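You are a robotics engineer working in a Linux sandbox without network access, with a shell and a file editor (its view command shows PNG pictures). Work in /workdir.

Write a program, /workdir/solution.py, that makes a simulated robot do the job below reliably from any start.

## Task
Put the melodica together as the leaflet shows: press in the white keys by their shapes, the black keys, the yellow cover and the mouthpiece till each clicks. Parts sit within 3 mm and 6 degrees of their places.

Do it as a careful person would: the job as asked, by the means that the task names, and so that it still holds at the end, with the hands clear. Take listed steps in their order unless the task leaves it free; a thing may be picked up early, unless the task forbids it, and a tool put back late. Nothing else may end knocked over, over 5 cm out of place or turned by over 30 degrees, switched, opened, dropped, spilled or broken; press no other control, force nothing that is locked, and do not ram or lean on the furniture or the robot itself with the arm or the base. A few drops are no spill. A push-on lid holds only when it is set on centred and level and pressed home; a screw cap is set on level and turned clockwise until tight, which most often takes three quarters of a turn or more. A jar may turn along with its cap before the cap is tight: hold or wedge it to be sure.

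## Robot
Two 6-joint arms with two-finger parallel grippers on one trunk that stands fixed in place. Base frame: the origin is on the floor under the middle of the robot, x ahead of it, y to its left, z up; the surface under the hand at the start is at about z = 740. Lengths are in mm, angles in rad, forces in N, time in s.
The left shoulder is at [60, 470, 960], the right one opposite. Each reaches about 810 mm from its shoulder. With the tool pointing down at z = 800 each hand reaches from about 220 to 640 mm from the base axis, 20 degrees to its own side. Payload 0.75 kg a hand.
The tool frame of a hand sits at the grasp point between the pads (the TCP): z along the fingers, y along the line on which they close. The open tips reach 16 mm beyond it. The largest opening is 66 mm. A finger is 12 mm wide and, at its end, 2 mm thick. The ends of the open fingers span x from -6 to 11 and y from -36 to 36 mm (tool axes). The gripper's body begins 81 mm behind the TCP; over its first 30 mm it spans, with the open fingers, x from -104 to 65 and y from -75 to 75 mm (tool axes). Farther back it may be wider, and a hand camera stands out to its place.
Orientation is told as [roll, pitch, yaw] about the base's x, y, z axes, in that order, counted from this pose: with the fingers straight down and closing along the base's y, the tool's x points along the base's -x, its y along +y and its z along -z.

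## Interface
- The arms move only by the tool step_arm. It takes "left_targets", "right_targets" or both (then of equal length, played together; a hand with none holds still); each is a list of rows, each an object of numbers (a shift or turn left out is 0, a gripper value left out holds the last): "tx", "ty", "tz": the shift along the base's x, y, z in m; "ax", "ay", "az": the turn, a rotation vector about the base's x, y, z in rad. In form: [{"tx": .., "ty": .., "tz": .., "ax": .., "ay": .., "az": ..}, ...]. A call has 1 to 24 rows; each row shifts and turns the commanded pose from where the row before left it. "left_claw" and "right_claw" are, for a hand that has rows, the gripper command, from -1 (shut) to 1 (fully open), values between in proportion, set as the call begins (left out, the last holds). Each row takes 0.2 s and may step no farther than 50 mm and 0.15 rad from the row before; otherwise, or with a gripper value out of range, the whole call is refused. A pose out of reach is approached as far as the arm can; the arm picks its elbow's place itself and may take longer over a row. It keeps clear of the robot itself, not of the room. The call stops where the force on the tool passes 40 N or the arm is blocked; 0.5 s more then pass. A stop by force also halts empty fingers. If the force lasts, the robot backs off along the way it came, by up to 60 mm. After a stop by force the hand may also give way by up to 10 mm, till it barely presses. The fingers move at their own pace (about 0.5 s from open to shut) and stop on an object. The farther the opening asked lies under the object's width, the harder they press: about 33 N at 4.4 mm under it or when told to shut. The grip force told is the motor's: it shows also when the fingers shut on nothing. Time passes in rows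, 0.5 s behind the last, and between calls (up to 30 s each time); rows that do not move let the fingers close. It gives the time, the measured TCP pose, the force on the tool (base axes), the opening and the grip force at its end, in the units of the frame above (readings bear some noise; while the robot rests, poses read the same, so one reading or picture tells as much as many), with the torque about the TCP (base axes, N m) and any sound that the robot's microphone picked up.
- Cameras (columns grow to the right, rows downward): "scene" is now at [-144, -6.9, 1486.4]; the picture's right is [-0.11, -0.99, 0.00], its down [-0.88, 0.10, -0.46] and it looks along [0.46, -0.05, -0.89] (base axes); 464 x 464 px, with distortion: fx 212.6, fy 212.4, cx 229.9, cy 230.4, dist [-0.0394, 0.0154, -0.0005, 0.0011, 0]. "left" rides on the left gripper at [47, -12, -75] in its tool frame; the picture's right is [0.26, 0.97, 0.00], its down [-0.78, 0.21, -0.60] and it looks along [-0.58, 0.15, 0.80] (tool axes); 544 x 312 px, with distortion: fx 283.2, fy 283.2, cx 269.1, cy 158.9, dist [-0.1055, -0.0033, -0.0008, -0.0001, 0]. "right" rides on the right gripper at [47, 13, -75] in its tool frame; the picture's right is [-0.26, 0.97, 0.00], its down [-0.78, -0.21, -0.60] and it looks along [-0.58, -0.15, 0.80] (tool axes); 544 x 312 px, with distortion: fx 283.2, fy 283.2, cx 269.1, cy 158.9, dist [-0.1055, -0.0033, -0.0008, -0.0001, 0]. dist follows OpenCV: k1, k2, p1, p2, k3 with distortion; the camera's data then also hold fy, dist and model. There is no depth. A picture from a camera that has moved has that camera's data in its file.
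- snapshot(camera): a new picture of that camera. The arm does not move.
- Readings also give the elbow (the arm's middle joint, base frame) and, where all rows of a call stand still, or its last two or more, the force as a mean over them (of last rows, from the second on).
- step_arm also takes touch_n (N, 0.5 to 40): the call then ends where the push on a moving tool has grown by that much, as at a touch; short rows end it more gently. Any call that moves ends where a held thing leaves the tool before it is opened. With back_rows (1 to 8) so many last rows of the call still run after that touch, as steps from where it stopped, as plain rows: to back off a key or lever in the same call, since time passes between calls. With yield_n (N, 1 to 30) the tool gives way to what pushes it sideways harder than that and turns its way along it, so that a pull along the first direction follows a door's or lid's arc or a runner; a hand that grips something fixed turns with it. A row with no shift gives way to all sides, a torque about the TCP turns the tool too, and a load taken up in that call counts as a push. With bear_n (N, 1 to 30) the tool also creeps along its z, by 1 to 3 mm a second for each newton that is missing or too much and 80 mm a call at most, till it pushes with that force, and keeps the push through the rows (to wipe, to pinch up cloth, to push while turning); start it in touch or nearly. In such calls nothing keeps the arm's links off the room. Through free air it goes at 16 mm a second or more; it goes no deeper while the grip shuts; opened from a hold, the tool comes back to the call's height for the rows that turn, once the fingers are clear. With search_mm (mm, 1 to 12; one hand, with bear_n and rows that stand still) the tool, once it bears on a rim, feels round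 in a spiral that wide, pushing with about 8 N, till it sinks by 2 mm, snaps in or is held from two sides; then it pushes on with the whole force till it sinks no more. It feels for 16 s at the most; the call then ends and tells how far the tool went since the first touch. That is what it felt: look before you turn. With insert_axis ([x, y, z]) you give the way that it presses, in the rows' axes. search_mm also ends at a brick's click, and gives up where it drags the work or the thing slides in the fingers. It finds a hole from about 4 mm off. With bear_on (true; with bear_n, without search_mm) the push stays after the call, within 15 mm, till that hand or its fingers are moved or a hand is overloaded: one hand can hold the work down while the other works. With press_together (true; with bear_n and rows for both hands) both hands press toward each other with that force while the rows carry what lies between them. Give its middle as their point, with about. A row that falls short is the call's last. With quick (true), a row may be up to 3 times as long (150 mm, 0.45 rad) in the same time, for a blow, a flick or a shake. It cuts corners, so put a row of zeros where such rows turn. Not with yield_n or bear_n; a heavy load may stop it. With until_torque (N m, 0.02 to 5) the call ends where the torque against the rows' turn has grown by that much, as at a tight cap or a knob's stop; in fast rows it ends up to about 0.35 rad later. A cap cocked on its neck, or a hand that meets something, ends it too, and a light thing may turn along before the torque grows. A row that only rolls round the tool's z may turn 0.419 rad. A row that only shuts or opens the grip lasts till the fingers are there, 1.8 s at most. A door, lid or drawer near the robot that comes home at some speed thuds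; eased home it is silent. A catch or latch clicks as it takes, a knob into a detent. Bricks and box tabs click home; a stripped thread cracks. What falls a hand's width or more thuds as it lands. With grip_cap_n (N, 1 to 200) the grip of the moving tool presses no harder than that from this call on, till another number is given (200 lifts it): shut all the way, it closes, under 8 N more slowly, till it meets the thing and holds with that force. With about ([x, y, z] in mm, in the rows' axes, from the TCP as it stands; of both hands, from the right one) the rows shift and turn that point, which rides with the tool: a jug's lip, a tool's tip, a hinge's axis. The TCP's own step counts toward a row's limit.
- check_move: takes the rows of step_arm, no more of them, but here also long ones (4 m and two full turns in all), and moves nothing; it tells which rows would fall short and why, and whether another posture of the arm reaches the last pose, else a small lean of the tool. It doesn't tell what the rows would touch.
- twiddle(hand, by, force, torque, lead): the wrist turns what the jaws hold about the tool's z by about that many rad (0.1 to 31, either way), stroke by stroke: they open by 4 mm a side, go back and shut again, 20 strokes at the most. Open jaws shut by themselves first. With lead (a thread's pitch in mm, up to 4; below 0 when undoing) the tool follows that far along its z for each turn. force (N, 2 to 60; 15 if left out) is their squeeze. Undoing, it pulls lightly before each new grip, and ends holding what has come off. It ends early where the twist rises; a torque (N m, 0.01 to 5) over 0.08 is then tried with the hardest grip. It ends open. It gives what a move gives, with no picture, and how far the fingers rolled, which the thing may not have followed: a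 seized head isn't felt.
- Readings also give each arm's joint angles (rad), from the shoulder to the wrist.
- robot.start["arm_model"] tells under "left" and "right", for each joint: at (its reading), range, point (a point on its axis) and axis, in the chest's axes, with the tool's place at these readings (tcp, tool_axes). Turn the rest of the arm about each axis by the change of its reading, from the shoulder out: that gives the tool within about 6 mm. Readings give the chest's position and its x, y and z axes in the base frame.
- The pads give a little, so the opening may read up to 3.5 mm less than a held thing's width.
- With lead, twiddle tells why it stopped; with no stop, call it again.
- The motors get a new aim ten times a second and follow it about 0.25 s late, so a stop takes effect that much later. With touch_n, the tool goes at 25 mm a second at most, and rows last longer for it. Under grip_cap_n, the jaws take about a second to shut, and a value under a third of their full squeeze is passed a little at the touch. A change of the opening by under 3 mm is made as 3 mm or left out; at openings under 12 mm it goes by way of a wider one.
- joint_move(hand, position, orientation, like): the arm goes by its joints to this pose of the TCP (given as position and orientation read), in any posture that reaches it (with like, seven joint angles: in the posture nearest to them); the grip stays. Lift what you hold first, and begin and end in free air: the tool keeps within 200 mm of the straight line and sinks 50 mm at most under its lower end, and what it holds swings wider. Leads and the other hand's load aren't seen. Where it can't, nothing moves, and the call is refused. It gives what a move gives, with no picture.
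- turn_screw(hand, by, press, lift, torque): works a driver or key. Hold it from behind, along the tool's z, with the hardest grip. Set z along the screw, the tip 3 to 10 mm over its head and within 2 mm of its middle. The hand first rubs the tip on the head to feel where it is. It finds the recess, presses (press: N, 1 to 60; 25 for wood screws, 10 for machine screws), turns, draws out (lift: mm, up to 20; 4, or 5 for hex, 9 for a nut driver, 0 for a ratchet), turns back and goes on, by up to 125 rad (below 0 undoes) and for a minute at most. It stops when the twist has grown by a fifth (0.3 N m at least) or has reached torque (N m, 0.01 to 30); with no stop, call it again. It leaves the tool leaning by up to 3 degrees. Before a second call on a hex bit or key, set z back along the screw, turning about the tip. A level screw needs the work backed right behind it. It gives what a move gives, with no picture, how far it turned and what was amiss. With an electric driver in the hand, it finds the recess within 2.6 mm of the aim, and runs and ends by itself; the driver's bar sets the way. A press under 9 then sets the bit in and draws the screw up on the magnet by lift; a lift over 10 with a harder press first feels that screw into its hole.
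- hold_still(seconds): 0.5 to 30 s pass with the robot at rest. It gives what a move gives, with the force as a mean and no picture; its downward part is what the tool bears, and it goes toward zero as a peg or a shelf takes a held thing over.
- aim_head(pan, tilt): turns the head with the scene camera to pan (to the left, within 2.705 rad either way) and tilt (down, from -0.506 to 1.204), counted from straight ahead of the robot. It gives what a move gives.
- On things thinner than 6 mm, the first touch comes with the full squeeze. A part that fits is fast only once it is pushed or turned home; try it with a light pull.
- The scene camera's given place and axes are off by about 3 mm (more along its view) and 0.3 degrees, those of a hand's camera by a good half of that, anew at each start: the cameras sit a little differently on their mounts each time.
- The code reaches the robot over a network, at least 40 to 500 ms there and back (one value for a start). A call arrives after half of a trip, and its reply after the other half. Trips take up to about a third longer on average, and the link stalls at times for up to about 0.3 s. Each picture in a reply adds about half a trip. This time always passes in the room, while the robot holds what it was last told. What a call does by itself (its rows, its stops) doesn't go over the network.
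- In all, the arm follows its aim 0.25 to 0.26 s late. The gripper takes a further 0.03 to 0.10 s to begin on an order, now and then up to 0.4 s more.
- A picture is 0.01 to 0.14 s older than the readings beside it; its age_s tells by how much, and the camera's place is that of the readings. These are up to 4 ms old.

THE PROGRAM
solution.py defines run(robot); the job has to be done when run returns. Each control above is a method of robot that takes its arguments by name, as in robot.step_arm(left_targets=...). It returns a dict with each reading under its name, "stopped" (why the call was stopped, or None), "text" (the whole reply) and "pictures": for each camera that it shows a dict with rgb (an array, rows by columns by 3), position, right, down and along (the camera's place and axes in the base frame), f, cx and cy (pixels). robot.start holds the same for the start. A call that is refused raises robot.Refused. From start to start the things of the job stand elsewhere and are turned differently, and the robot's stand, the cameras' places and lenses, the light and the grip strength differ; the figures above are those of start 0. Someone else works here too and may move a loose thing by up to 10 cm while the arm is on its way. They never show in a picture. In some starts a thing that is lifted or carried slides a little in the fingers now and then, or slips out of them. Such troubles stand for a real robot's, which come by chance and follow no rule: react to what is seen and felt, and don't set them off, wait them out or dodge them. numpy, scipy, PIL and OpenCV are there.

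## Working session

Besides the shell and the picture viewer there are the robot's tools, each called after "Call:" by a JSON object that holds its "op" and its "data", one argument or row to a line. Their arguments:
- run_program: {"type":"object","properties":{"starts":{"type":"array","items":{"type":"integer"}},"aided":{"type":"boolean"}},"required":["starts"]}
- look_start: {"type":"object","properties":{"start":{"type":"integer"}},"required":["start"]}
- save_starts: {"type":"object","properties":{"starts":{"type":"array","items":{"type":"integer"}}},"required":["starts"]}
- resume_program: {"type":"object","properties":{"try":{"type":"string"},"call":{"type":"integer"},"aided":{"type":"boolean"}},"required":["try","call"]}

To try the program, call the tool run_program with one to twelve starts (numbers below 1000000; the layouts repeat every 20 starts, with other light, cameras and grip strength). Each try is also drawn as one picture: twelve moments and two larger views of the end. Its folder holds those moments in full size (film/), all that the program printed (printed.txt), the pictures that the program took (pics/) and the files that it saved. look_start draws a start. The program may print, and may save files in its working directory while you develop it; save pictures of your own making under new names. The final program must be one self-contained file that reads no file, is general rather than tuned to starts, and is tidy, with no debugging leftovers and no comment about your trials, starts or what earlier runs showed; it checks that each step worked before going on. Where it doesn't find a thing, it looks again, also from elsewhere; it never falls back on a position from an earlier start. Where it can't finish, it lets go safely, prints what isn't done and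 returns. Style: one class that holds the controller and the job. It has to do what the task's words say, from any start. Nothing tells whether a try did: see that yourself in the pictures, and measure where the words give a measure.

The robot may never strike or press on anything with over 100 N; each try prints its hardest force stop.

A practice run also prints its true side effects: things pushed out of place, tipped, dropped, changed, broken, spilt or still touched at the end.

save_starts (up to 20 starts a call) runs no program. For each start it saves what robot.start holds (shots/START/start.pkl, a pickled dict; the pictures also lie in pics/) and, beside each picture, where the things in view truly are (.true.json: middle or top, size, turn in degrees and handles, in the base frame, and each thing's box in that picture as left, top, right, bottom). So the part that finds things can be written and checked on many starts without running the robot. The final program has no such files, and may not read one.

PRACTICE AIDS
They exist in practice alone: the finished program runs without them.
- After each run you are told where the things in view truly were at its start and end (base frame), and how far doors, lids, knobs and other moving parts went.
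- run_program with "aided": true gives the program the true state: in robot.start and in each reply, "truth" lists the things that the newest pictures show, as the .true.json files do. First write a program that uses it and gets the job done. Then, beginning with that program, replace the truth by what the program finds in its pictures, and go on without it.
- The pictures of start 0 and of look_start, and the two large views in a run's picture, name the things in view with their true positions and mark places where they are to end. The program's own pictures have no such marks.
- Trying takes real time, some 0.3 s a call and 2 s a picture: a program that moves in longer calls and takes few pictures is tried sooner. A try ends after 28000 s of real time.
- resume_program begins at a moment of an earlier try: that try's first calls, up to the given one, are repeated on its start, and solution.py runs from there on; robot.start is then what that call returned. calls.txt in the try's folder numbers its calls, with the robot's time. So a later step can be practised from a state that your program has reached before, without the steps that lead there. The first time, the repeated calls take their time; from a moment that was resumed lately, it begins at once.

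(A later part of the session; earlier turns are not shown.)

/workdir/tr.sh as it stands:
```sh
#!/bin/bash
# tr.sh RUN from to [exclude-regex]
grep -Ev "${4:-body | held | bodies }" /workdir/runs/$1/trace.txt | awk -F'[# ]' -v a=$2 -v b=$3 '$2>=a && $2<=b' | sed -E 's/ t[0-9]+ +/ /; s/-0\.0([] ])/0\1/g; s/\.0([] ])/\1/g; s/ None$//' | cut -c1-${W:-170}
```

View /workdir/v/a.png

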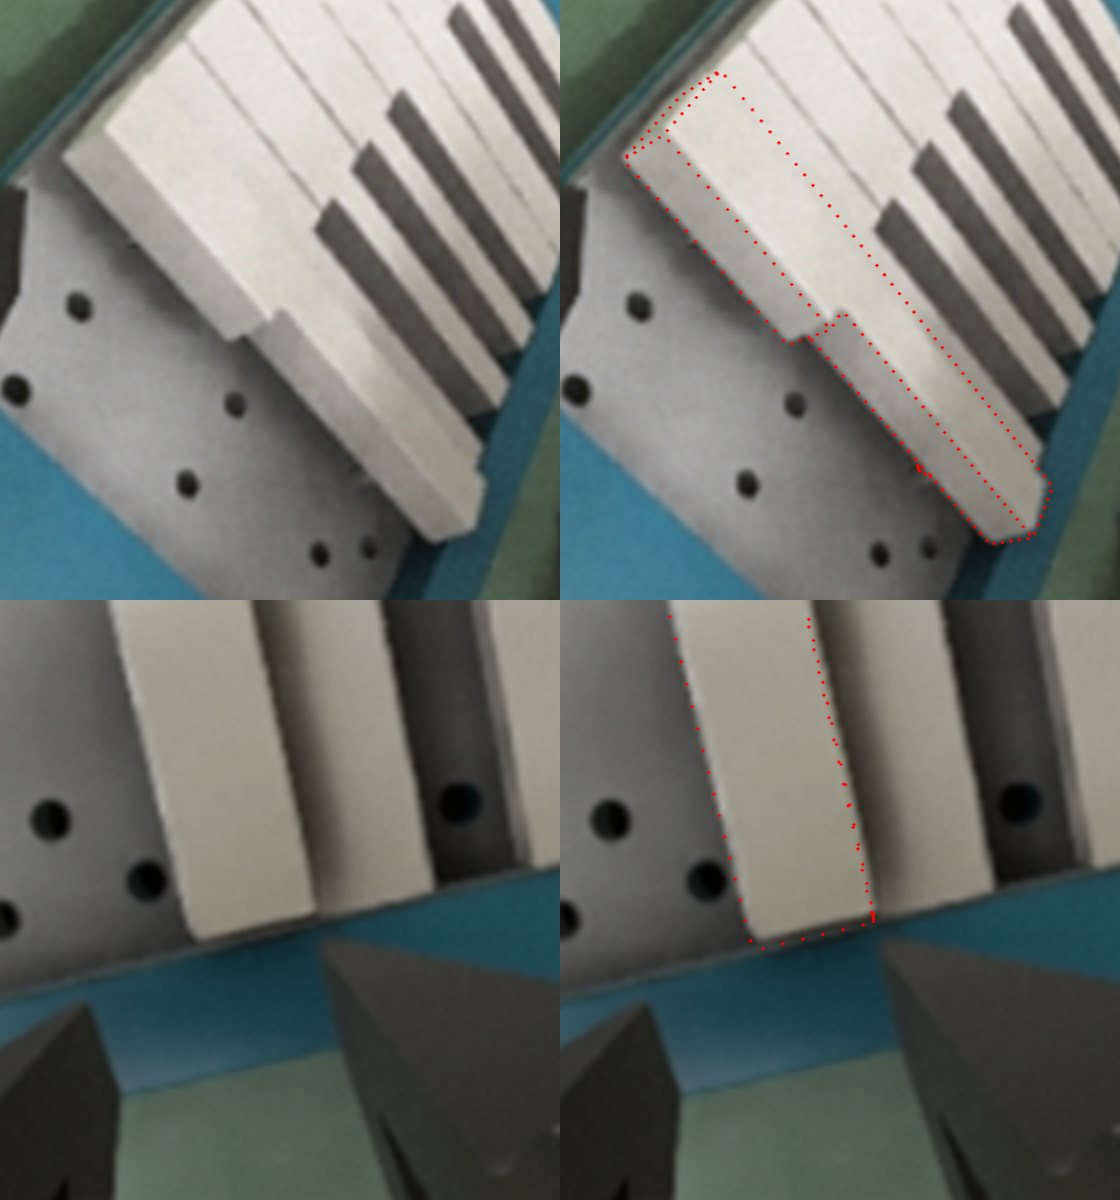

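```bash
cd /workdir && cat src/p6_survey.py src/p7_planning.py src/p8_handling.py
```

```text
    # ------------------------------------------------------------ the table

    def survey(self):
        """Find the table's edges, the leaflet and the body in the scene camera's pictures."""
        self.leaflet_solids = []
        first = self.overview()
        self.mark_out([first])
        for hand in HANDS:
            self.park(hand)
        view = self.overview()
        self.mark_out([first, view])
        self.leaflet_solids = [placed(LEAFLET, find_leaflet(view, self.mat))]
        self.fixtures += self.leaflet_solids
        view.clear[silhouette(view, self.leaflet_solids) > 0] = 0
        self.body = find_body(view, self.mat)

    def mark_out(self, views):
        """Find the table, and keep the arms off the walls beyond its far and right edges."""
        self.mat = find_mat(views, self.table)
        if not self.mat:
            raise Setback("the table was not found")
        far, side = self.mat.half + 5
        self.fixtures = TRUNK + [placed(box(xs, ys, (0, 1200)), self.mat.pose) for xs, ys in (
            ((far, far + 500), (-1500, 1500)), ((-1500, far + 500), (-side - 500, -side)))]

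    def sweep(self, hand):
        """Pictures that show each place on a hand's side of the table about three times."""
        far, side = self.mat.half
        cells = carry(self.mat.pose, corners_of(np.arange(far - 20, -far, -30), np.arange(15 - side, side, 30), [10]))
        cells = cells[(cells[:, 0] > 180) & (cells[:, 1] * SIDE[hand] > -30)
                      & (norm(cells[:, :2] - SHOULDER[hand][:2], axis=1) < 760)]
        cells = cells[outside(*self.leaflet_solids, cells) > 0]
        self.park(OTHER[hand])
        self.grip(hand, FULL_OPENING, 1)
        tools = self.viewpoints(hand, cells, (200, 290), 0.5, 400)
        probe = self.blank_view(hand)
        seen = []
        for tool in tools:
            probe.pose = tool @ self.arms[hand].mount
            eye = probe.pose[:3, 3]
            seen.append(sample(probe.clear, pixels_of(probe, cells)) * (norm(cells - eye, axis=1) < 370)
                        * ~hidden(cells, eye, TRUNK[:1] + self.leaflet_solids))
        seen, need, chosen = np.array(seen), np.full(len(cells), 3.0), []
        while len(seen) and (seen @ need).max() > 22:
            chosen.append((seen @ need).argmax())
            need = np.maximum(need - seen[chosen[-1]], 0)
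            seen[norm(tools[:, :3, 3] - tools[chosen[-1], :3, 3], axis=1) < 50] = 0
        return self.tour(hand, tools[chosen])

    def work_solids(self):
        return ([placed(one, self.body) for one in BODY.solids]
                + [placed(one, self.body @ part.pose) for part in self.seated for one in SHAPES[part.kind].solids[:2]])

    def ground(self):
        """The table and what stands on it, but for the loose parts."""
        return [box((0, 1200), (-1000, 1000), (600, self.table - 1))] + self.work_solids() + self.rack_solids()

    def rack_solids(self):
        return [placed(one, rack.pose) for rack in self.racks for one in rack.shape.solids]

    def track_racks(self, views, point):
        """The racks stand loose: measure anew the one near a point, if the views show it well."""
        screens = [one for part in self.parts for one in solids_of(part)[:2]] + self.ground()[1:5]
        for rack in [rack for rack in self.racks if norm(rack.pose[:3, 3] - point) < 240]:
            fits = []
            for start in rack.pose @ flat_poses((0, -6, 6, -12, 12), (0, -10, 10), 0, [0]):
                fits.append(fit_edges(views, rack.shape, start, stiffness((5, 5, 0.2), (0.1, 0.1, 2)), (8, 5, 3, 2), screens))
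                if fits[0].count < 100 or fits[-1].share > 0.7:
                    break
            fit = max(fits, key=lambda fit: fit.share + 0.05 * (fit is fits[0]))
            if fit.count >= 100 and fit.share > 0.6:
                self.note("rack", len(fits), fit.share, fit.count, twist(inverse(rack.pose) @ fit.pose)[[0, 1, 5]] * U[[0, 1, 5]])
                rack.pose = fit.pose

    def take_stock(self):
        """Look over the whole table for the racks and the loose parts."""
        views = [view for hand in HANDS for view in self.sweep(hand)]
        self.note("stock", views=views)
        cells, shares = self.materials_over(views, np.zeros(3), np.inf)
        woods = clumps(cells[(shares["wood"] > 0.5) & (cells[:, 2] < cells[0, 2] + 1)], 10)
        racks = [find_rack(views, wood, self.table) for wood in woods[:2] if len(wood) > 1200]
        self.racks = [rack for rack in racks if rack.share > 0.3]
        self.parts = find_parts(views, cells, shares, self.ground())
        for part in self.parts[::-1]:
            if part.kind in STANDS and part.pose[2, 3] > self.table + 11:
                self.stands[part.kind] = [placed(one, flat_pose(*part.pose[:3, 3], yaw_of(part.pose))) for one in STANDS[part.kind]]

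    def views_round(self, hand, point, count):
        """So many pictures of a point, from different sides."""
        self.grip(hand, FULL_OPENING, 1)
        self.park(OTHER[hand])
        tools = self.viewpoints(hand, point, (200, 270), 0.6)
        return self.tour(hand, tools[far_apart((tools @ self.arms[hand].mount)[:, :3, 3], count)])

    def look_about(self, point):
        """Look anew at the parts that lie round a point."""
        point = np.r_[point[:2], self.table + 15]
        views = self.views_round("left" if point[1] > 0 else "right", point, 5)
        self.track_racks(views, point)
        found = find_parts(views, *self.materials_over(views, point, 170), self.ground())
        for part in found:
            part.failures = max([old.failures for old in self.parts if overlap(part, old)], default=0)
        self.note("about", point, *[(p.kind, centre_of(p), p.share) for p in found], pic=(views, [(SHAPES[p.kind], p.pose) for p in found]))
        found = [part for part in found if norm(centre_of(part) - point) < 140]
        self.parts = found + [old for old in self.parts if norm(centre_of(old) - point) > 100
                              and not any(overlap(part, old) for part in found)]

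    def materials_over(self, views, point, radius):
        """Cells over the table round a point, and how far the views agree on each material in them."""
        far, side = self.mat.half - 16
        cells = carry(self.mat.pose, corners_of(np.arange(far, -far, -3), np.arange(-side, side, 3), (4, 10, 16, 22, 28, 34)))
        cells = cells[(cells[:, 0] > 150) & (norm(cells[:, :2] - point[:2], axis=1) < radius)
                      & (outside(*self.leaflet_solids, cells) > 8)].astype(np.float32)
        top = [placed(box((x, x + far), (y, y + side / 2), (-1, 0)), self.mat.pose)
               for x in (-far, 0) for y in side * np.arange(-1, 1, 0.5)]
        screens = TRUNK + self.leaflet_solids + self.work_solids()
        return cells, occupancy(views, cells, lambda view: table_materials(view, top, screens))

    def search_body(self):
        """Look for a missing part that lies on the body or leans on it."""
        views = [view for hand in HANDS for view in self.views_round(hand, carry(self.body, BODY_Z * UP), 4)]
        self.note("search", views=views)
        self.body = fit_edges(views, self.work(), self.body, reaches=(14, 9, 5, 3, 2), **self.body_prior(4, 2)).pose
        cells = carry(self.body, corners_of(np.arange(-190, 190, 3), np.arange(-120, 120, 3), np.arange(4, 62, 4)))
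        cells = cells[np.min([outside(one, cells) for one in self.work_solids() + self.leaflet_solids], 0) > 3]
        shares = occupancy([without(view, TRUNK + self.leaflet_solids) for view in views], cells,
                           lambda view: foreign_materials(view, len(self.seated), self.body), self.ground()[1:5])
        known = self.parts + [Record(kind=part.kind, pose=self.body @ part.pose) for part in self.seated]
        found = find_parts(views, cells, shares, self.ground(), [kind for kind in SHAPES if self.missing(kind) > 0], 0.55)
        self.note("  found", *[(p.kind, carry(inverse(self.body), centre_of(p)), p.share, p.merit) for p in found])
        for part in found:
            if part.merit > 0.18 and self.missing(part.kind) > 0 and not any(overlap(part, other) for other in known):
                self.parts.append(part)

    def missing(self, kind):
        """How many parts of a kind are neither in the body nor known to lie anywhere."""
        return sum(other == kind for other, _ in JOB) - sum(part.kind == kind for part in self.seated + self.parts)

    def on_body(self, part):
        x, y, z = np.abs(carry(inverse(self.body) @ part.pose, SHAPES[part.kind].points)).T
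        return ((x < 133) & (y < 63) & (z > PLATE_Z)).any()

    # ------------------------------------------------------------ planning

    def obstacles(self, but=None):
        """All that is on and round the table, as solids; what lies loose on the body is always taken off first."""
        return (self.ground() + self.fixtures + sum(self.stands.values(), [])
                + [one for part in self.parts if part is not but and not self.on_body(part) for one in solids_of(part)])

    def stance_costs(self, hand, tools, openings, solids):
        """What it costs a hand to work at each of the tool poses; infinite where it cannot."""
        cost = np.full(len(tools), np.inf)
        index = np.flatnonzero(tools[:, 2, 2] < -0.2)
        cost[index] = strain(self.joints_for(hand, tools[index])) + 0.1 * sum(
            strain(self.joints_for(hand, away)) for away in (tools[index] @ STAND_OFF, shifted(tools[index], 55 * UP)))
        cost = crowding(hand, tools, openings, solids, cost)
        index = np.flatnonzero(np.isfinite(cost))
        cost[index] += barrier(self.arm_room(hand, self.joints_for(hand, tools[index]), self.fixtures, 20, 20) - 4, 3)
        return cost

    def picks(self, hand, part):
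        """The holds by which a hand can take a part where it lies."""
        holds, solids = grasps_of(part.kind), self.obstacles(part)
        wide, narrow = (self.stance_costs(hand, part.pose @ holds.pose, holds.width + more, solids) for more in (12, 6))
        return charged(holds, np.minimum(wide, narrow + 2), opening=holds.width + np.where(wide < narrow + 2, 12, 6))

    def awkward_picks(self, hand, part):
        """Skewed holds by which a hand can at least lift a part where it lies: random ones, and others near the best."""
        solids, groups = self.obstacles(part), []
        tips = shifted(self.downward(30000, 1.35), centre_of(part) + 8 * UP)
        cost = self.stance_costs(hand, tips @ pose(-TIP), 30, solids[:1] + self.fixtures)
        if np.isinf(cost.min()):
            return some(grasps_of(part.kind), [])
        odds = np.exp(-cost / 4)
        tips = self.dice.choice(tips, 7000, p=odds / odds.sum())
        tips[:, :3, 3] = carry(part.pose, self.dice.choice(skin(SHAPES[part.kind].solids, 1.7), len(tips)))
        for scale in (1, 1, 0.5, 0.5, 0):
            holds = together([pinches(part.kind, inverse(part.pose) @ chunk) for chunk in np.array_split(tips, 30)])
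            groups.append(charged(holds, self.stance_costs(hand, part.pose @ holds.pose, holds.opening, solids)))
            best = varied(together(groups), 15)
            if not len(best.cost):
                break
            steps = self.dice.normal(0, scale * np.array([2, 0, 2, 0.08, 0.08, 0.12]), (80, 6))
            tips = (part.pose @ best.pose[:, None] @ pose(TIP) @ [untwist(step) for step in steps]).reshape(-1, 4, 4)
        return best

    def setting_costs(self, hand, kind, seat, holds, out=STARTED):
        """For each way round and each hold, what it costs a hand to bring a part into its seat with that in view."""
        tools = (SYMMETRY[kind][:, None] @ holds.pose).reshape(-1, 4, 4)
        widths, solids = np.tile(holds.width, len(SYMMETRY[kind])), self.obstacles()
        cost = self.stance_costs(hand, self.body @ shifted(seat, -out * INWARD[kind]) @ tools, widths + 5, solids)
        cost += 10 * (tools[:, :3, 0] @ INWARD[kind] > 0) * (kind == "mouthpiece")
        home = crowding(hand, self.body @ seat @ tools, widths + 2, solids, cost)
        return np.minimum(home, cost + 2).reshape(len(SYMMETRY[kind]), -1)

    def offers(self, hand):
        """Easy tool poses, with their costs, at which a hand can hold a part out to the other one."""
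        arm = self.arms[hand]
        if arm.offers is None:
            tools = np.tile(np.eye(4), (20000, 1, 1))
            tools[:, :3, :3] = Rotation.random(len(tools), self.dice).as_matrix()
            tools[:, :3, 3] = self.dice.uniform((270, -40, self.table + 75), (380, 40, self.table + 170), (len(tools), 3))
            tools = tools[(tools[:, 2, 2] < 0.1) & (tools[:, 1, 2] * SIDE[hand] < 0.3)]
            cost = strain(self.joints_for(hand, tools)) + (tools[:, 2, 3] - self.table - 75) / 60 + (tools[:, 0, 3] - 270) / 150
            tools, cost = tools[cost < 4], cost[cost < 4]
            free = self.arm_room(hand, self.joints_for(hand, tools), self.fixtures + self.clutter()) > 22
            arm.offers = Record(pose=tools[free], cost=cost[free])
        return arm.offers

    def meeting_costs(self, giver, offers, relative):
        """For each offer, the cost of both hands' postures when the taker's tool is so placed to the giver's."""
        tools = offers.pose @ relative
        low = spread_out(tools, OUTLINE)[..., 2].min(1) - self.table
        return offers.cost + strain(self.joints_for(OTHER[giver], tools)) + barrier(low - 60, 5)

    def passing_costs(self, giver, hold, others, limit):
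        """The costs of the other holds, with that of passing a part on to them from this hold added."""
        relatives = inverse(hold.pose) @ others.pose
        solids = hand_solids(giver, round(hold.width + 10)) + finger_blades(round(hold.width))
        cost = others.cost + hold.cost + HANDOVER_COST
        cost[(cost > limit) | (norm(spread_out(relatives, [-95 * UP])[:, 0] + 95 * UP, axis=1) < 90)] = np.inf
        cost = crowding(OTHER[giver], relatives, others.width + 12, solids, cost, 3)
        for back, more in ((0, 0), (25, 12)):
            cost[np.isinf(crowding(OTHER[giver], relatives @ pose(-back * UP), others.width + more, solids, cost, 2))] = np.inf
        for i in np.flatnonzero(np.isfinite(cost)):
            cost[i] += self.meeting_costs(giver, some(self.offers(giver), np.s_[:500]), relatives[i]).min()
        return cost

    def best_chain(self, hand, kind, seat, holds, endings, limit=np.inf, breadth=1):
        """The cheapest row of holds, hand after hand, from one of these to one that sets the part in."""
        best = Record(cost=limit, holds=[])
        if not len(holds.cost):
            return best
        direct = holds.cost + self.setting_costs(hand, kind, seat, holds).min(0)
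        if direct.min() < best.cost:
            best = Record(cost=direct.min(), holds=[some(holds, direct.argmin())])
        chains = [[hold] for hold in each(varied(holds, 24 * breadth))]
        for giver in (hand, OTHER[hand]):
            for chain in chains:
                cost = self.passing_costs(giver, chain[-1], endings[OTHER[giver]], best.cost)
                if cost.min(initial=np.inf) < best.cost:
                    best = Record(cost=cost.min(), holds=chain + [some(endings[OTHER[giver]], cost.argmin())])
            if giver == hand:
                spare = best.cost - HANDOVER_COST - endings[hand].cost.min(initial=1e3) - 2
                chains = self.relays(giver, kind, chains[:5], min(spare, 100))
        return best

    def relays(self, giver, kind, chains, limit):
        """The chains, carried on by holds in which the other hand only passes the part back."""
        longer = []
        for chain in chains:
            if chain[-1].cost + HANDOVER_COST < limit:
                holds = varied(grasps_of(kind), 250)
                holds = charged(holds, self.passing_costs(giver, chain[-1], holds, limit) - holds.cost)
                longer += [chain + [hold] for hold in each(varied(holds, 40 // len(chains)))]
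        return longer

    def endings(self, kind, seat, breadth):
        """For each hand, good holds from which it can set a part into its seat."""
        holds, count = grasps_of(kind), 30 * breadth * len(SYMMETRY[kind][:5])
        return {hand: varied(charged(holds, self.setting_costs(hand, kind, seat, holds).min(0)), count) for hand in HANDS}

    def doubt_costs(self, part, holds):
        """A part that was poorly seen, is one too many or has been missed costs more, and is tried in other ways."""
        surplus = sum(other.kind == part.kind and other.merit < part.merit for other in self.parts) < -self.missing(part.kind)
        return (60 * max(0.7 - part.share, 0) + 15 * surplus + 4 * part.failures
                + 3 * min(part.failures, 1) * self.dice.random(len(holds.cost)))

    def wanted(self, kind):
        """The parts of which one is to be taken next."""
        return [part for part in self.parts if self.on_body(part)] or [part for part in self.parts if part.kind == kind]

    def choose_pick(self, kind, seat):
        """The part, hand and hold with which a seat is filled most easily; the search is widened if none is easy."""
        options = [(part, hand, self.picks(hand, part)) for part in self.wanted(kind) if part.kind == kind for hand in HANDS]
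        for part, _, holds in options:
            holds.cost += self.doubt_costs(part, holds)
        options.sort(key=lambda option: option[2].cost.min(initial=np.inf))
        choice, limit = None, 100.0
        for breadth in (1, 4):
            endings = self.endings(kind, seat, breadth)
            for part, hand, holds in options:
                chain = self.best_chain(hand, kind, seat, holds, endings, limit, breadth)
                if chain.holds:
                    choice, limit = (part, hand, chain), chain.cost
            if limit < EASY:
                break
        return choice

    def chain_onward(self, hand, kind, seat):
        """The best row of holds from the one that a hand has."""
        for breadth in (1, 8):
            chain = self.best_chain(hand, kind, seat, self.hold_of(hand), self.endings(kind, seat, breadth))
            if chain.cost < EASY:
                break
        return chain

    # ------------------------------------------------------------ handling parts

    def above(self, hand, tool):
        """The tool pose, raised till the hand and its load are over all the low things."""
        gap = self.arm_room(hand, self.joints_for(hand, tool), self.clutter(), 10)[0]
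        return shifted(tool, (10 - gap) * UP)

    def rise(self, hand):
        goal = self.above(hand, self.tool(hand))
        if apart(goal, self.tool(hand))[0] > 3:
            self.straight(hand, goal, free=False)

    def settle(self, hand, goal, within=1.2):
        """Go straight to a pose, and again while the readings put the tool beside it."""
        gap = np.inf
        for _ in range(4):
            stopped = not self.straight(hand, goal)
            before, gap = gap, apart(self.tool(hand), goal)[0]
            if stopped or gap > max(4.5, 0.8 * before):
                raise Setback("the %s hand was stopped" % hand)
            if gap < within:
                break

    def let_go(self, hand, opening):
        """Open the fingers and draw them back."""
        self.arms[hand].held = None
        self.grip(hand, opening, 3)
        self.straight(hand, self.tool(hand) @ pose(-45 * UP), 9, free=False)
        self.rise(hand)

    def take(self, hand, part, hold, solids, prior=None, gently=False):
        """Close a hand on a part, steering by its own camera. Without a prior, the part is known to lie still."""
        views, expected = [], part.pose
        if prior is None:
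            prior = seen_from(stiffness((2, 2, 0.3), (1, 1, 4)), inverse(expected) @ pose(centre_of(part)))
        screens = [one for one in solids if outside(one, carry(expected, SHAPES[part.kind].corners)).min() < 25]
        self.grip(hand, hold.opening + 14, 1)
        self.travel(hand, self.above(hand, expected @ hold.pose @ STAND_OFF))
        try:
            for back, within in ((24, 3), (0, 1.2)):
                views.append(self.look(hand))
                fit = fit_part(views, part.kind, part.pose, prior, screens,
                               [shifted(expected, shift) for shift in ring((0, 0, 0), 2, 5, 6)])
                self.note("take", hand, fit.share, fit.count, fit.lead, twist(inverse(expected @ hold.pose) @ fit.pose @ hold.pose) * U, pic=(views[-1:], [(SHAPES[part.kind], fit.pose)]))
                if fit.count > 15 and fit.share < 0.48:
                    raise Setback("the part is not where it was")
                if fit.count > 15:
                    part.pose = fit.pose
                if back and any(part is other for other in self.parts):
                    self.track_racks(views, centre_of(part))
                    tips = hand_points(hand, round(hold.opening), True)[0]
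                    if room(part.pose @ hold.pose, tips, self.rack_solids(), 1)[0] < -1.2:
                        raise Setback("a rack is in the way")
                self.grip(hand, hold.opening, 1)
                self.settle(hand, part.pose @ hold.pose @ pose(-back * UP), within)
            slip = twist(inverse(part.pose @ hold.pose @ pose(TIP)) @ self.tool(hand) @ pose(TIP))
            self.grip(hand, 0, 9 if gently else 4, GENTLE_GRIP if gently else FULL_GRIP)
            width = self.opening(hand) + PAD_GIVE
            self.note("grip", slip * U, width, hold.width)
            if abs(width - hold.width) > 3.5 and not gently or width < 6:
                raise Setback("the fingers missed the part")
        except Setback:
            self.let_go(hand, hold.opening)
            raise
        self.arms[hand].held = Record(kind=part.kind, width=width, pose=inverse(
            hold.pose @ pose(TIP) @ untwist(slip * [1, 0, 1, 0, 1, 0]) @ pose(-TIP)))

    def pick_up(self, hand, part, hold, gently=False):
        """Take a part from where it lies and lift it clear."""
        try:
            self.take(hand, part, hold, self.obstacles(part)[1:], gently=gently)
        except Setback:
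            part.failures += 1
            self.doubts.append(centre_of(part))
            raise
        self.forget([part])
        self.rise(hand)

    def forget(self, parts):
        self.parts = [part for part in self.parts if all(part is not other for other in parts)]

    def bring_out(self, kind):
        """Lay a part that cannot be held properly where it lies, or else its neighbour, on a free spot."""
        wanted, options = self.wanted(kind), []
        for part, hand in itertools.product(self.parts, HANDS):
            gap = min((norm(centre_of(part) - centre_of(other)) for other in wanted), default=np.inf)
            if gap < 70:
                holds = self.awkward_picks(hand, part)
                holds.cost += 25 * (gap > 0) + self.doubt_costs(part, holds)
                options += [(part, hand, hold) for hold in each(varied(holds, 1))]
        if not options:
            self.forget(wanted)
            raise Setback("no %s is within reach" % NAMES[kind])
        part, hand, hold = min(options, key=lambda option: option[2].cost)
        self.note("nudge", part.kind, hand, centre_of(part), hold.cost, carry(hold.pose, TIP), hold.pose[:3, 1], hold.pose[:3, 2], hold.width)
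        self.pick_up(hand, part, hold, gently=True)
        self.put_down(hand)

    def hold_of(self, hand):
        """The hold that a hand has, as a record of one."""
        held = self.arms[hand].held
        return Record(pose=inverse(held.pose)[None], width=np.array([held.width]), cost=np.zeros(1))

    def track_held(self, hand, views, screens=()):
        """Measure anew how a part sits between a hand's fingers; tells whether that was plain to see."""
        held, tip = self.arms[hand].held, self.tool(hand) @ pose(TIP)
        prior = seen_from(stiffness((2, 0.15, 1), (0.4, 3, 0.4)), inverse(held.pose) @ pose(TIP))
        slid = [tip @ pose((x, 0, z), (0, turn, 0)) @ pose(-TIP) @ held.pose for turn, (x, z)
                in itertools.product((0, 0.15, -0.15, 0.3, -0.3, 0.5, -0.5), ((0, 0), (0, 4), (4, 2), (-4, 2)))]
        fit = fit_part(views, held.kind, slid[0], prior, screens, slid[1:])
        self.note("held", hand, fit.share, fit.count, fit.lead, twist(inverse(tip) @ fit.pose @ inverse(held.pose) @ pose(TIP)) * U, pic=(views, [(SHAPES[held.kind], fit.pose), (self.work(), self.body)]))
        if fit.share > 0.45:
            held.pose = inverse(self.tool(hand)) @ fit.pose
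        return fit.share > 0.45 and fit.lead > 3

    def hand_over(self, giver, hold):
        """Pass the part to the other hand, which takes it by this hold."""
        taker, held, offers = OTHER[giver], self.arms[giver].held, self.offers(giver)
        relative = held.pose @ hold.pose
        cost = self.meeting_costs(giver, offers, relative) + 0.1 * (
            self.meeting_costs(giver, offers, relative @ STAND_OFF) + strain(self.joints_for(giver, offers.pose @ STAND_OFF)))
        for tool in offers.pose[np.argsort(cost)[:np.isfinite(cost).sum()]]:
            q = self.joints_for(taker, tool @ relative @ [np.eye(4), STAND_OFF])
            forearm = self.arm_obstacles(giver, self.joints_for(giver, tool))[:1]
            if (self.arm_room(taker, q, self.fixtures + forearm).min() > 15
                    and self.arm_room(giver, self.joints_for(giver, tool), self.fixtures + self.clutter())[0] > 12):
                break
        else:
            raise Setback("the hands cannot meet")
        self.travel(giver, tool)
        self.track_held(giver, [self.look(giver)])
        if np.isinf(self.passing_costs(giver, some(self.hold_of(giver), 0), some(hold, None), np.inf)[0]):
            raise Setback("the part has shifted in the fingers")
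        hold.opening = hold.width + 12
        self.take(taker, Record(kind=held.kind, pose=self.tool(giver) @ held.pose), hold, [],
                  seen_from(stiffness((2, 1, 1.5), (0.7, 3, 0.7)), inverse(held.pose) @ pose(TIP)))
        self.let_go(giver, held.width + 10)
        self.track_held(taker, [self.look(taker)])

    def put_down(self, hand):
        """Lay what a hand holds on a free spot of the table, in easy reach and away from the edges."""
        held, count = self.arms[hand].held, 12000
        tools = self.downward(count, 1.1)
        points = carry(held.pose, SHAPES[held.kind].points[::4])
        tools[:, :2, 3] = self.dice.uniform((260, -30), (600, 580), (count, 2)) * [1, SIDE[hand]]
        tools[:, 2, 3] = self.table + 1.5 - spread_out(tools, points)[..., 2].min(1)
        solids = self.obstacles()
        inland = (self.mat.half - np.abs(spread_out(inverse(self.mat.pose) @ tools, points)[..., :2])).min((1, 2))
        cost = (self.stance_costs(hand, tools, held.width + 12, solids) + np.ptp(spread_out(tools, points)[..., 2], axis=1) / 5
                + barrier(room(tools, points, solids[1:], 50) - 3, 15) + barrier(inland - 65, 15)
                + np.maximum(norm(tools[:, :2, 3] - SHOULDER[hand][:2], axis=1) - 470, 0) / 25)
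        if np.isinf(cost.min()):
            raise Setback("there is no room to put the part down")
        goal = tools[cost.argmin()]
        self.travel(hand, self.above(hand, goal))
        self.straight(hand, goal, 8, free=False)
        self.doubts.append(goal[:3, 3])
        self.let_go(hand, held.width + 12)

    def holder(self):
        return next((hand for hand in HANDS if self.arms[hand].held), None)

    def clear_doubts(self, kind):
        """Look again wherever parts may have moved, and for those that are missing."""
        if self.doubts or not self.wanted(kind):
            self.forget([part for part in self.parts if self.on_body(part)])
            while self.doubts:
                self.look_about(self.doubts.pop())
            if max(map(self.missing, SHAPES)) > 0:
                self.search_body()
            if not self.wanted(kind):
                self.take_stock()

    def fetch(self, kind, seat):
        """Get a part into a hand that can set it into the seat."""
        if not self.holder():
            choice = self.choose_pick(kind, seat)
            if not choice:
                self.bring_out(kind)
                self.clear_doubts(kind)
                choice = self.choose_pick(kind, seat)
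            if not choice:
                raise Setback("no %s can be held properly" % NAMES[kind])
            part, hand, chain = choice
            self.note("PICK", kind, hand, centre_of(part), part.pose[2, :3], chain.cost, *[(carry(h.pose, TIP), h.pose[:3, 2]) for h in chain.holds])
            self.pick_up(hand, part, chain.holds[0])
            self.track_held(hand, [self.look(hand)])
        for _ in range(4):
            hand = self.holder()
            chain = self.chain_onward(hand, kind, seat)
            self.note("CHAIN", hand, chain.cost, *[(carry(h.pose, TIP), h.pose[:3, 2]) for h in chain.holds])
            if len(chain.holds) == 1:
                return hand
            if not chain.holds:
                break
            self.hand_over(hand, chain.holds[1])
        self.put_down(self.holder())
        raise Setback("the part could not be set from that hold")
```

```bash
cd /workdir && cat > f1.py <<'E'
import glob,re,collections
C=collections.Counter()
for r in glob.glob('runs/0[23]*/trace.txt'):
    k=0
    for l in open(r):
        w=l.split()
        if w[2]=='MARK': k=int(w[3])
        if w[2]=='push' and w[4]!='0': C['w' if k<10 else 'b' if k<17 else 'c' if k==17 else 'm',float(w[3])]+=1
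print(sorted(C.items()))
E
python f1.py; W=220 ./tr.sh 035_start45 435 445; W=220 ./tr.sh 035_start45 542 1010 ' body | held | bodies ' | head -40; ls runs/035_start45
```

```text
[(('b', 12.0), 126), (('b', 17.0), 6), (('c', 12.0), 7), (('c', 17.0), 5), (('c', 23.0), 1), (('m', 12.0), 6), (('m', 17.0), 3), (('m', 23.0), 1), (('m', 30.0), 1), (('w', 11.0), 1), (('w', 12.0), 207), (('w', 17.0), 22), (('w', 23.0), 3)]
#435 inspect 0.92 184 1.04 0.21 [0.1 0.1 0.6 0.6 0.1 0.1]
#435 MARK 7 cpu 67.63
#435 PICK L right [343.6 -380.2 764.5] [0 0 1] 15.14 ([0 -33.5 3.3] [0 0.7 -0.7]) ([-2.7 40.1 7.3] [0 0 -1])
#438 take right 0.44 101 9.58 [-0.5 0.1 0.1 -0.1 0.6 0]
#440 SETBACK the part is not where it was
#440 MARK 7 cpu 68.69
#542 inspect 0.94 178 0.43 0.44 [0.2 0.2 0.1 0.5 0.4 0.2]
#542 MARK 8 cpu 79.17
#564 search
#564 found (M [103.9 -7.6 19.8] 0.58 0.07)
#628 stock
#628 SETBACK no white key is within reach
#628 MARK 8 cpu 104.60
#649 search
#649 found (M [101.9 -8 22.4] 0.57 0.06)
#710 stock
#710 SETBACK no white key is within reach
#710 MARK 8 cpu 129.27
#732 search
#732 found (M [105.5 -7.3 15.7] 0.60 0.04)
#792 stock
#792 SETBACK no white key is within reach
#792 MARK 8 cpu 156.98
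#814 search
#814 found (M [-165.1 -130.2 49.2] 0.66 0.24)
#814 PICK M right [550.3 -94.7 789.6] [0.4 0 0.9] 9.31 ([0 -18.1 6] [0 0.7 -0.7]) ([0 13.6 6] [0 -0.3 -1])
#817 take right 0.20 124 0.42 [-0.4 0 0.4 2.9 1.6 3]
#819 SETBACK the part is not where it was
#819 MARK 8 cpu 160.66
#831 about [550.3 -94.7 755.5]
#854 search
#854 found
#920 stock
#920 SETBACK no white key is within reach
#920 MARK 8 cpu 193.64
#942 search
#942 found
#1007 stock
#1007 SETBACK no white key is within reach
#1007 MARK 8 cpu 220.51
calls.txt
d
film
film.png
pics
printed.txt
scan.pkl
scan1007.pkl
scan472.pkl
scan564.pkl
scan628.pkl
scan649.pkl
scan710.pkl
scan732.pkl
scan792.pkl
scan814.pkl
scan854.pkl
scan920.pkl
scan942.pkl
setbacks.txt
solution.py
st
texts.txt
trace.txt
```

```bash
cd /workdir && cat c7.py; cat e2.py; python c7.py 035_start45 542; python c7.py 035_start45 126; cat src/p4g_grasps.py
```

```text
from exp4 import *
def loadst(run,n):
    s=Assembler.__new__(Assembler); vars(s).update(pickle.load(open(f'/workdir/runs/{run}/st/{n}.pkl','rb'))); s.reading=dict(left_width=66,right_width=66); return s
if __name__=='__main__':
  for run,n in zip(sys.argv[1::2],sys.argv[2::2]):
    s=loadst(run,n); print(run,'body',fmt(s.body[:3,3]),[fmt(r.pose[:2,3]) for r in s.racks])
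    for p in s.parts:
        print(p.kind,fmt(centre_of(p)),'up',fmt(p.pose[2,:3]),'len',fmt(p.pose[:3,1]),'%.2f'%p.share,[(len(h.cost),fmt(h.cost.min(initial=99))) for h in (s.picks(hand,p) for hand in HANDS)])
from c9 import *
for run,n in (('031_start19',1154),('028_start7',917),('031_start36',1486),('031_start28',1385)):
    s=loadst(run,n); p=max((p for p in s.parts if p.kind=='black'),key=lambda p:p.pose[0,3]); cases.append((run,s,p))
for k,s,p in cases:
    t=time.time(); H=s.awkward_picks('left',p); print(k,fmt(centre_of(p)),fmt(p.pose[:3,1]),len(H.cost),'%.1fs'%(time.time()-t))
    for h in each(varied(H,2)): print('   ',fmt((h.cost,carry(h.pose,TIP),h.pose[:3,1],h.pose[:3,2],h.width,h.opening)),'tipz',fmt(carry(p.pose@h.pose,TIP)[2]-740))
ims=[]
for k,s,p in cases[2:]:
    d=pickle.load(open(f'runs/{k}/scan.pkl' if isinstance(k,str) else f'runs/020_start{k}/scan.pkl','rb'))
    v=max(d['views'],key=lambda v:len(visible_edges(v,SHAPES['black'],p.pose).points)/norm(v.pose[:3,3]-p.pose[:3,3])**2)
    ims.append(draw(v,[(SHAPES['black'],p.pose)],1.6,(330,260)))
sheet(ims,'v/a.png',4,1,[str(c[0]) for c in cases[2:]])
035_start45 body [405.1 56.8 740.5] ['[409.7 -334.2]', '[587.9 341.3]']
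cover [281.7 -31.5 760.6] up [-0.0 -0.0 1.0] len [-1.0 -0.1 -0.0] 0.79 [(208, '0.82'), (257, '0.66')]
black [281.6 330.1 745.7] up [1.0 -0.0 0.0] len [-0.7 -0.8 -0.0] 0.96 [(63, '1.85'), (0, '99.00')]
black [437.3 416.9 745.5] up [1.0 0.0 -0.0] len [-0.3 1.0 0.0] 0.92 [(96, '0.87'), (0, '99.00')]
R [475.5 -284.1 764.0] up [0.0 -0.0 1.0] len [1.0 0.1 -0.0] 0.89 [(0, '99.00'), (622, '0.40')]
black [607.1 278.5 750.3] up [1.0 0.0 -0.0] len [0.5 -0.8 0.0] 0.93 [(31, '4.63'), (0, '99.00')]
black [641.1 343.3 766.2] up [0.0 -0.0 1.0] len [0.9 0.5 -0.0] 0.91 [(258, '0.74'), (0, '99.00')]
mouthpiece [249.1 192.7 756.9] up [-0.0 0.1 1.0] len [1.0 0.1 0.1] 0.92 [(168, '0.70'), (0, '99.00')]
black [565.0 431.1 750.6] up [1.0 0.0 0.1] len [0.2 1.0 0.0] 0.89 [(2, '3.31'), (0, '99.00')]
black [620.3 383.5 766.2] up [-0.0 0.0 1.0] len [0.9 0.5 0.0] 0.90 [(334, '0.60'), (0, '99.00')]
black [555.6 299.1 766.4] up [0.0 0.0 1.0] len [0.9 0.5 0.0] 0.87 [(399, '0.46'), (0, '99.00')]
black [849.0 -502.0 753.2] up [0.7 0.1 0.7] len [-0.1 1.0 0.1] 0.63 [(0, '99.00'), (0, '99.00')]
black [846.5 -301.8 760.9] up [0.7 0.1 0.7] len [-0.1 1.0 0.1] 0.81 [(0, '99.00'), (0, '99.00')]
black [844.8 -552.6 757.0] up [0.7 0.1 0.7] len [-0.1 1.0 0.1] 0.60 [(0, '99.00'), (0, '99.00')]
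black [845.6 -448.5 756.9] up [-0.7 0.2 -0.7] len [-0.2 0.9 0.2] 0.62 [(0, '99.00'), (0, '99.00')]
black [837.3 -253.1 768.5] up [0.8 -0.5 0.4] len [0.6 0.6 -0.5] 0.68 [(0, '99.00'), (0, '99.00')]
black [858.7 -558.3 744.4] up [0.7 0.0 0.7] len [-0.0 1.0 0.0] 0.65 [(0, '99.00'), (0, '99.00')]
black [851.5 -439.4 752.9] up [0.7 0.2 0.7] len [-0.2 1.0 0.2] 0.55 [(0, '99.00'), (0, '99.00')]
mouthpiece [482.6 -356.0 740.7] up [-0.0 -0.0 1.0] len [-0.1 -1.0 -0.0] 0.62 [(0, '99.00'), (0, '99.00')]
L [466.4 -259.9 734.8] up [-0.1 0.1 -1.0] len [-1.0 -0.1 0.1] 0.57 [(0, '99.00'), (0, '99.00')]
035_start45 body [417.0 66.6 740.5] ['[409.9 -334.9]', '[587.9 341.3]']
cover [281.7 -31.5 760.6] up [-0.0 -0.0 1.0] len [-1.0 -0.1 -0.0] 0.79 [(208, '0.82'), (253, '0.66')]
M [332.2 -251.5 763.7] up [0.0 -0.0 1.0] len [1.0 0.1 -0.0] 0.93 [(0, '99.00'), (720, '0.37')]
black [281.6 330.1 745.7] up [1.0 -0.0 0.0] len [-0.7 -0.8 -0.0] 0.96 [(63, '1.85'), (0, '99.00')]
R [479.4 -328.9 764.0] up [0.0 -0.0 1.0] len [1.0 0.1 -0.0] 0.94 [(0, '99.00'), (486, '0.38')]
L [340.1 -341.0 764.1] up [0.0 -0.0 1.0] len [1.0 0.1 -0.0] 0.91 [(0, '99.00'), (528, '0.40')]
M [483.4 -373.7 763.8] up [0.0 -0.0 1.0] len [1.0 0.1 -0.0] 0.92 [(0, '99.00'), (291, '0.37')]
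R [471.7 -239.1 763.8] up [-0.0 -0.0 1.0] len [1.0 0.1 -0.0] 0.89 [(0, '99.00'), (639, '0.44')]
L [348.0 -430.2 764.1] up [-0.0 0.0 1.0] len [1.0 0.1 0.0] 0.90 [(0, '99.00'), (324, '0.43')]
black [437.3 416.9 745.5] up [1.0 0.0 -0.0] len [-0.3 1.0 0.0] 0.92 [(96, '0.87'), (0, '99.00')]
M [327.1 -528.6 755.3] up [-0.0 0.0 1.0] len [-1.0 0.3 0.0] 0.89 [(0, '99.00'), (259, '0.48')]
R [475.5 -284.1 764.0] up [0.0 -0.0 1.0] len [1.0 0.1 -0.0] 0.89 [(0, '99.00'), (620, '0.40')]
black [607.1 278.5 750.3] up [1.0 0.0 -0.0] len [0.5 -0.8 0.0] 0.93 [(31, '4.63'), (0, '99.00')]
black [641.1 343.3 766.2] up [0.0 -0.0 1.0] len [0.9 0.5 -0.0] 0.91 [(258, '0.74'), (0, '99.00')]
mouthpiece [249.1 192.7 756.9] up [-0.0 0.1 1.0] len [1.0 0.1 0.1] 0.92 [(166, '0.70'), (0, '99.00')]
black [565.0 431.1 750.6] up [1.0 0.0 0.1] len [0.2 1.0 0.0] 0.89 [(2, '3.31'), (0, '99.00')]
black [620.3 383.5 766.2] up [-0.0 0.0 1.0] len [0.9 0.5 0.0] 0.90 [(334, '0.60'), (0, '99.00')]
black [555.6 299.1 766.4] up [0.0 0.0 1.0] len [0.9 0.5 0.0] 0.87 [(386, '0.46'), (0, '99.00')]
L [343.6 -380.2 764.5] up [-0.0 0.0 1.0] len [-1.0 -0.1 0.0] 0.64 [(0, '99.00'), (322, '0.44')]
black [849.0 -502.0 753.2] up [0.7 0.1 0.7] len [-0.1 1.0 0.1] 0.63 [(0, '99.00'), (0, '99.00')]
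black [846.5 -301.8 760.9] up [0.7 0.1 0.7] len [-0.1 1.0 0.1] 0.81 [(0, '99.00'), (0, '99.00')]
black [844.8 -552.6 757.0] up [0.7 0.1 0.7] len [-0.1 1.0 0.1] 0.60 [(0, '99.00'), (0, '99.00')]
black [845.6 -448.5 756.9] up [-0.7 0.2 -0.7] len [-0.2 0.9 0.2] 0.62 [(0, '99.00'), (0, '99.00')]
black [837.3 -253.1 768.5] up [0.8 -0.5 0.4] len [0.6 0.6 -0.5] 0.68 [(0, '99.00'), (0, '99.00')]
black [858.7 -558.3 744.4] up [0.7 0.0 0.7] len [-0.0 1.0 0.0] 0.65 [(0, '99.00'), (0, '99.00')]
black [851.5 -439.4 752.9] up [0.7 0.2 0.7] len [-0.2 1.0 0.2] 0.55 [(0, '99.00'), (0, '99.00')]
mouthpiece [354.1 -404.7 743.9] up [-0.1 -0.1 1.0] len [-0.1 1.0 -0.1] 0.63 [(0, '99.00'), (0, '99.00')]
mouthpiece [482.6 -356.0 740.7] up [-0.0 -0.0 1.0] len [-0.1 -1.0 -0.0] 0.62 [(0, '99.00'), (0, '99.00')]
L [466.4 -259.9 734.8] up [-0.1 0.1 -1.0] len [-1.0 -0.1 0.1] 0.57 [(0, '99.00'), (0, '99.00')]


# ---------------------------------------------------------------- grasps

# Where fingers can hold a part: the axis that they close along, and the block between them.
BLOCKS = {kind: [(0, ((-10.15, 10.15), (-56, -11.1), (0, 12))), (0, (TAIL[kind], (-11.1, 56), (0, 12))),
                 (2, ((-10.15, 10.15), (-33, -11.1), (0, 12))), (2, ((-10.15, 10.15), (-56, -39), (0, 12))),
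                 (2, (TAIL[kind], (-11.1, 56), (0, 12)))] for kind in TAIL}
BLOCKS.update(black=[(0, ((-4.5, 4.5), (-31, 15.4), (0, 20.6))), (0, ((-4.5, 4.5), (14, 32.7), (0, 11.8))),
                     (2, ((-4.5, 4.5), (-19, 15.4), (0, 20.6)))],
              cover=[(1, ((-50, 50), (-16, 16), (0, 8)))],
              mouthpiece=[(1, ((-16, 2), (-10, 10), (-5, 5))), (1, ((-46, -18), (-8, 8), (-5, 5)))])
PAD = np.array([(x, 0, z) for z in np.arange(-8.9, 0.5) for x in np.linspace(-5.5, 5.5, 7)])
STAND_OFF = pose((0, 0, -60))
HANDOVER_COST, EASY = 4.0, 14.0


def some(holds, index):
    """One or several of a record's holds."""
    return Record(**{name: values[index] for name, values in vars(holds).items()})


def each(holds):
    return [some(holds, i) for i in range(len(holds.cost))]


def together(groups):
    return Record(**{name: np.concatenate([vars(holds)[name] for holds in groups]) for name in vars(groups[0])})


def charged(holds, cost, **fields):
    """The holds that remain possible with this cost added."""
    return some(Record(**vars(holds) | fields | {"cost": holds.cost + cost}), np.isfinite(cost))


def varied(holds, count):
    """So many cheap holds that differ from each other."""
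    marks = spread_out(holds.pose, [TIP, (15, 0, -25)]).reshape(-1, 6)
    likeness, chosen = np.zeros(len(marks)), []
    for _ in range(min(count, len(marks))):
        chosen.append((holds.cost + likeness).argmin())
        likeness += 6 * np.exp(-((marks - marks[chosen[-1]]) ** 2).sum(1) / 15 ** 2)
        likeness[chosen[-1]] = np.inf
    return some(holds, chosen)


def block_grasps(axis, limits, lengthwise):
    """Tool poses that have the fingertips on a block's two faces, and the share of the pad in touch."""
    low, high = np.array(limits, float).T
    stations = [np.linspace(a + 2, b - 2, 7 if b - a > 11 else 4) for a, b in limits]
    stations[lengthwise] = np.linspace(low[lengthwise] + 7, high[lengthwise] - 7,
                                       min(round((high - low)[lengthwise] / 8) - 1, 7))
    stations[axis] = [(low[axis] + high[axis]) / 2]
    down = FINGERS_DOWN if axis == 1 else np.roll(np.eye(3), axis - 1, 0)
    turns = rotations(axis, np.arange(0, 360, 15) * DEG)[:, None] @ down @ rotations(2, [0, np.pi])
    tips = np.array([pose(tip, turn) for tip in corners_of(*stations) for turn in turns.reshape(-1, 3, 3)])
    pads = spread_out(tips, PAD)
    return tips @ pose(-TIP), ((pads >= low) & (pads <= high)).all(-1).mean(1)


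@functools.lru_cache(None)
def grasps_of(kind):
    """The ways to hold a part: tool poses in its frame, with the width held and a cost for a poor hold."""
    groups = []
    for axis, limits in BLOCKS[kind]:
        tools, touch = block_grasps(axis, limits, LENGTHWISE[kind])
        width = np.ptp(limits[axis])
        sound = (touch > 0.29) & ((tools[:, 2, 2] < -0.7) | (kind != "mouthpiece"))
        tools, touch = tools[sound], touch[sound]
        path = corners_of((-1.3, 3.5, 8.2), np.array([1, -1]) * (width / 2 + 3), np.arange(-50, 15, 3))
        points = np.vstack([path, hand_points("left", round(width + 5), True)[0], *hand_points("left", round(width + 12), True)])
        lever = norm(spread_out(tools, [TIP])[:, 0] - CENTRES[kind], axis=1)
        free = room(tools, points, SHAPES[kind].solids, 2) > 1.7
        for peg in PEGS.get(kind, ()):
            free &= room(inverse(tools), ring((*peg, -PEG_LENGTH), 2, 2), finger_solids(round(width)), 3) > 2
        holds = some(Record(pose=tools, width=np.full(len(tools), width),
                            cost=14 * np.maximum(0.8 - touch, 0) ** 2 + (lever / (20 if kind == "cover" else 60)) ** 2), free)
        groups += [Record(**vars(holds) | {"pose": turn @ holds.pose})
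                   for turn in SYMMETRY[kind][:None if kind == "mouthpiece" else 1]]
    return together(groups)


def pinches(kind, tips):
    """Holds of any skew, from poses of the fingertips in a part's frame: each is centred on what lies between them.

    Between two parallel faces, a skewed hold only turns the part; elsewhere it may squeeze it out.
    """
    points = skin(SHAPES[kind].solids, 1.7)
    x, y, depth = np.moveaxis(spread_out(inverse(tips), points).astype(np.float32) * np.float32([1, 1, -1]), -1, 0)
    extents, contacts = np.zeros((3, 2, len(tips))), np.zeros((2, len(tips), 3))
    for (i, spare), (j, side) in itertools.product(enumerate((-2, 0, 2.5)), enumerate((1, -1))):
        height = np.where((depth > -spare) & (np.abs(x) < 4.7 + 0.25 * depth + spare), side * y - 0.1 * depth, -99)
        extents[i, j] = height.max(1)
        if not spare:
            touching = height > extents[i, j, :, None] - 0.5
            contacts[j] = touching @ points / touching.sum(1)[:, None]
    width, wedge, span = extents[1].sum(0), (extents[1] - extents[0]).max(0), contacts[0] - contacts[1]
    skew = norm(np.cross(span, tips[:, :3, 1]), axis=1) / np.maximum(width, 1)
    parallel = np.zeros(len(tips), bool)
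    for axis, limits in BLOCKS[kind]:
        low, high = np.array(limits).T + np.outer((1, -1), np.where(np.arange(3) == LENGTHWISE[kind], 3, -0.5))
        parallel |= ((contacts > low) & (contacts < high)).all((0, 2)) & (np.abs(span[:, axis]) > np.ptp(limits[axis]) - 0.6)
    tools = shifted(tips, tips[:, :3, 1] * (extents[2, 0] - extents[2, 1])[:, None] / 2) @ pose(-TIP)
    opening = 3 * np.round(extents[2].sum(0) / 3) + 9
    on_peg = sum((norm((contacts - (*peg, -5)) / (4.5, 4.5, 8), axis=-1) < 1).any(0) for peg in PEGS.get(kind, ()))
    cost = np.where(parallel, 1.5 * wedge ** 2 + 5 * skew ** 2, 1 + 4 * wedge ** 2 + 15 * skew ** 2 + 10 * on_peg)
    holds = Record(pose=tools, width=width, opening=opening, cost=cost + (norm(tips[:, :3, 3] - CENTRES[kind], axis=1) / 40) ** 2)
    return some(holds, (width > 8) & (opening <= FULL_OPENING) & (wedge < 2.2 + 0.6 * parallel) & (skew < 0.75))


def barrier(margin, scale):
    """A cost that rises as a margin is used up, and is infinite beyond it."""
    return np.where(margin > 0, 8 * np.exp(-np.maximum(margin, 0) / scale), np.inf)


def strain(q):
    """The cost of postures with a stretched elbow or with joints near their limits."""
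    return barrier(np.minimum(q - JOINT_LOW, JOINT_HIGH - q) - 0.03, [0.1, 0.1, 0.17, 0.1, 0.1, 0.08]).sum(-1)


def crowding(hand, tools, openings, solids, cost, spare=0.0):
    """The costs, raised by how near a gripper at each of the tool poses comes to the solids."""
    cost, openings = cost.copy(), np.round(np.broadcast_to(openings, len(cost)))
    for opening in np.unique(openings):
        tips, rest = hand_points(hand, opening, True)
        rough = hand_points(hand, opening, False)[1]
        for points, least, scale in ((rough, 4 + 2 * spare, 1e-3), (tips, spare, 1), (rest, 4 + 2 * spare, 3)):
            index = np.flatnonzero(np.isfinite(cost) & (openings == opening))
            cost[index] += barrier(room(tools[index], points, solids, least + 4 * scale + 0.1) - least, scale)
    return cost
```

```bash
cd /workdir && ls runs/035_start45/film runs/035_start76/film | head -40; python -c "
from PIL import Image
import glob
f=sorted(glob.glob('runs/035_start45/film/*'));print([Image.open(x).size for x in f][-3:])
print(Image.open('runs/035_start45/film.png').size)"
```

```text
runs/035_start45/film:
00_0s.png
01_41s.png
02_80s.png
03_145s.png
04_250s.png
05_391s.png
06_536s.png
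07_740s.png
08_915s.png
09_1128s.png
10_1338s.png
11_1598s.png

runs/035_start76/film:
00_0s.png
01_47s.png
02_102s.png
03_165s.png
04_292s.png
05_463s.png
06_638s.png
07_831s.png
08_1024s.png
09_1259s.png
10_1557s.png
11_1910s.png
[(640, 400), (640, 400), (640, 400)]
(1280, 1000)
```

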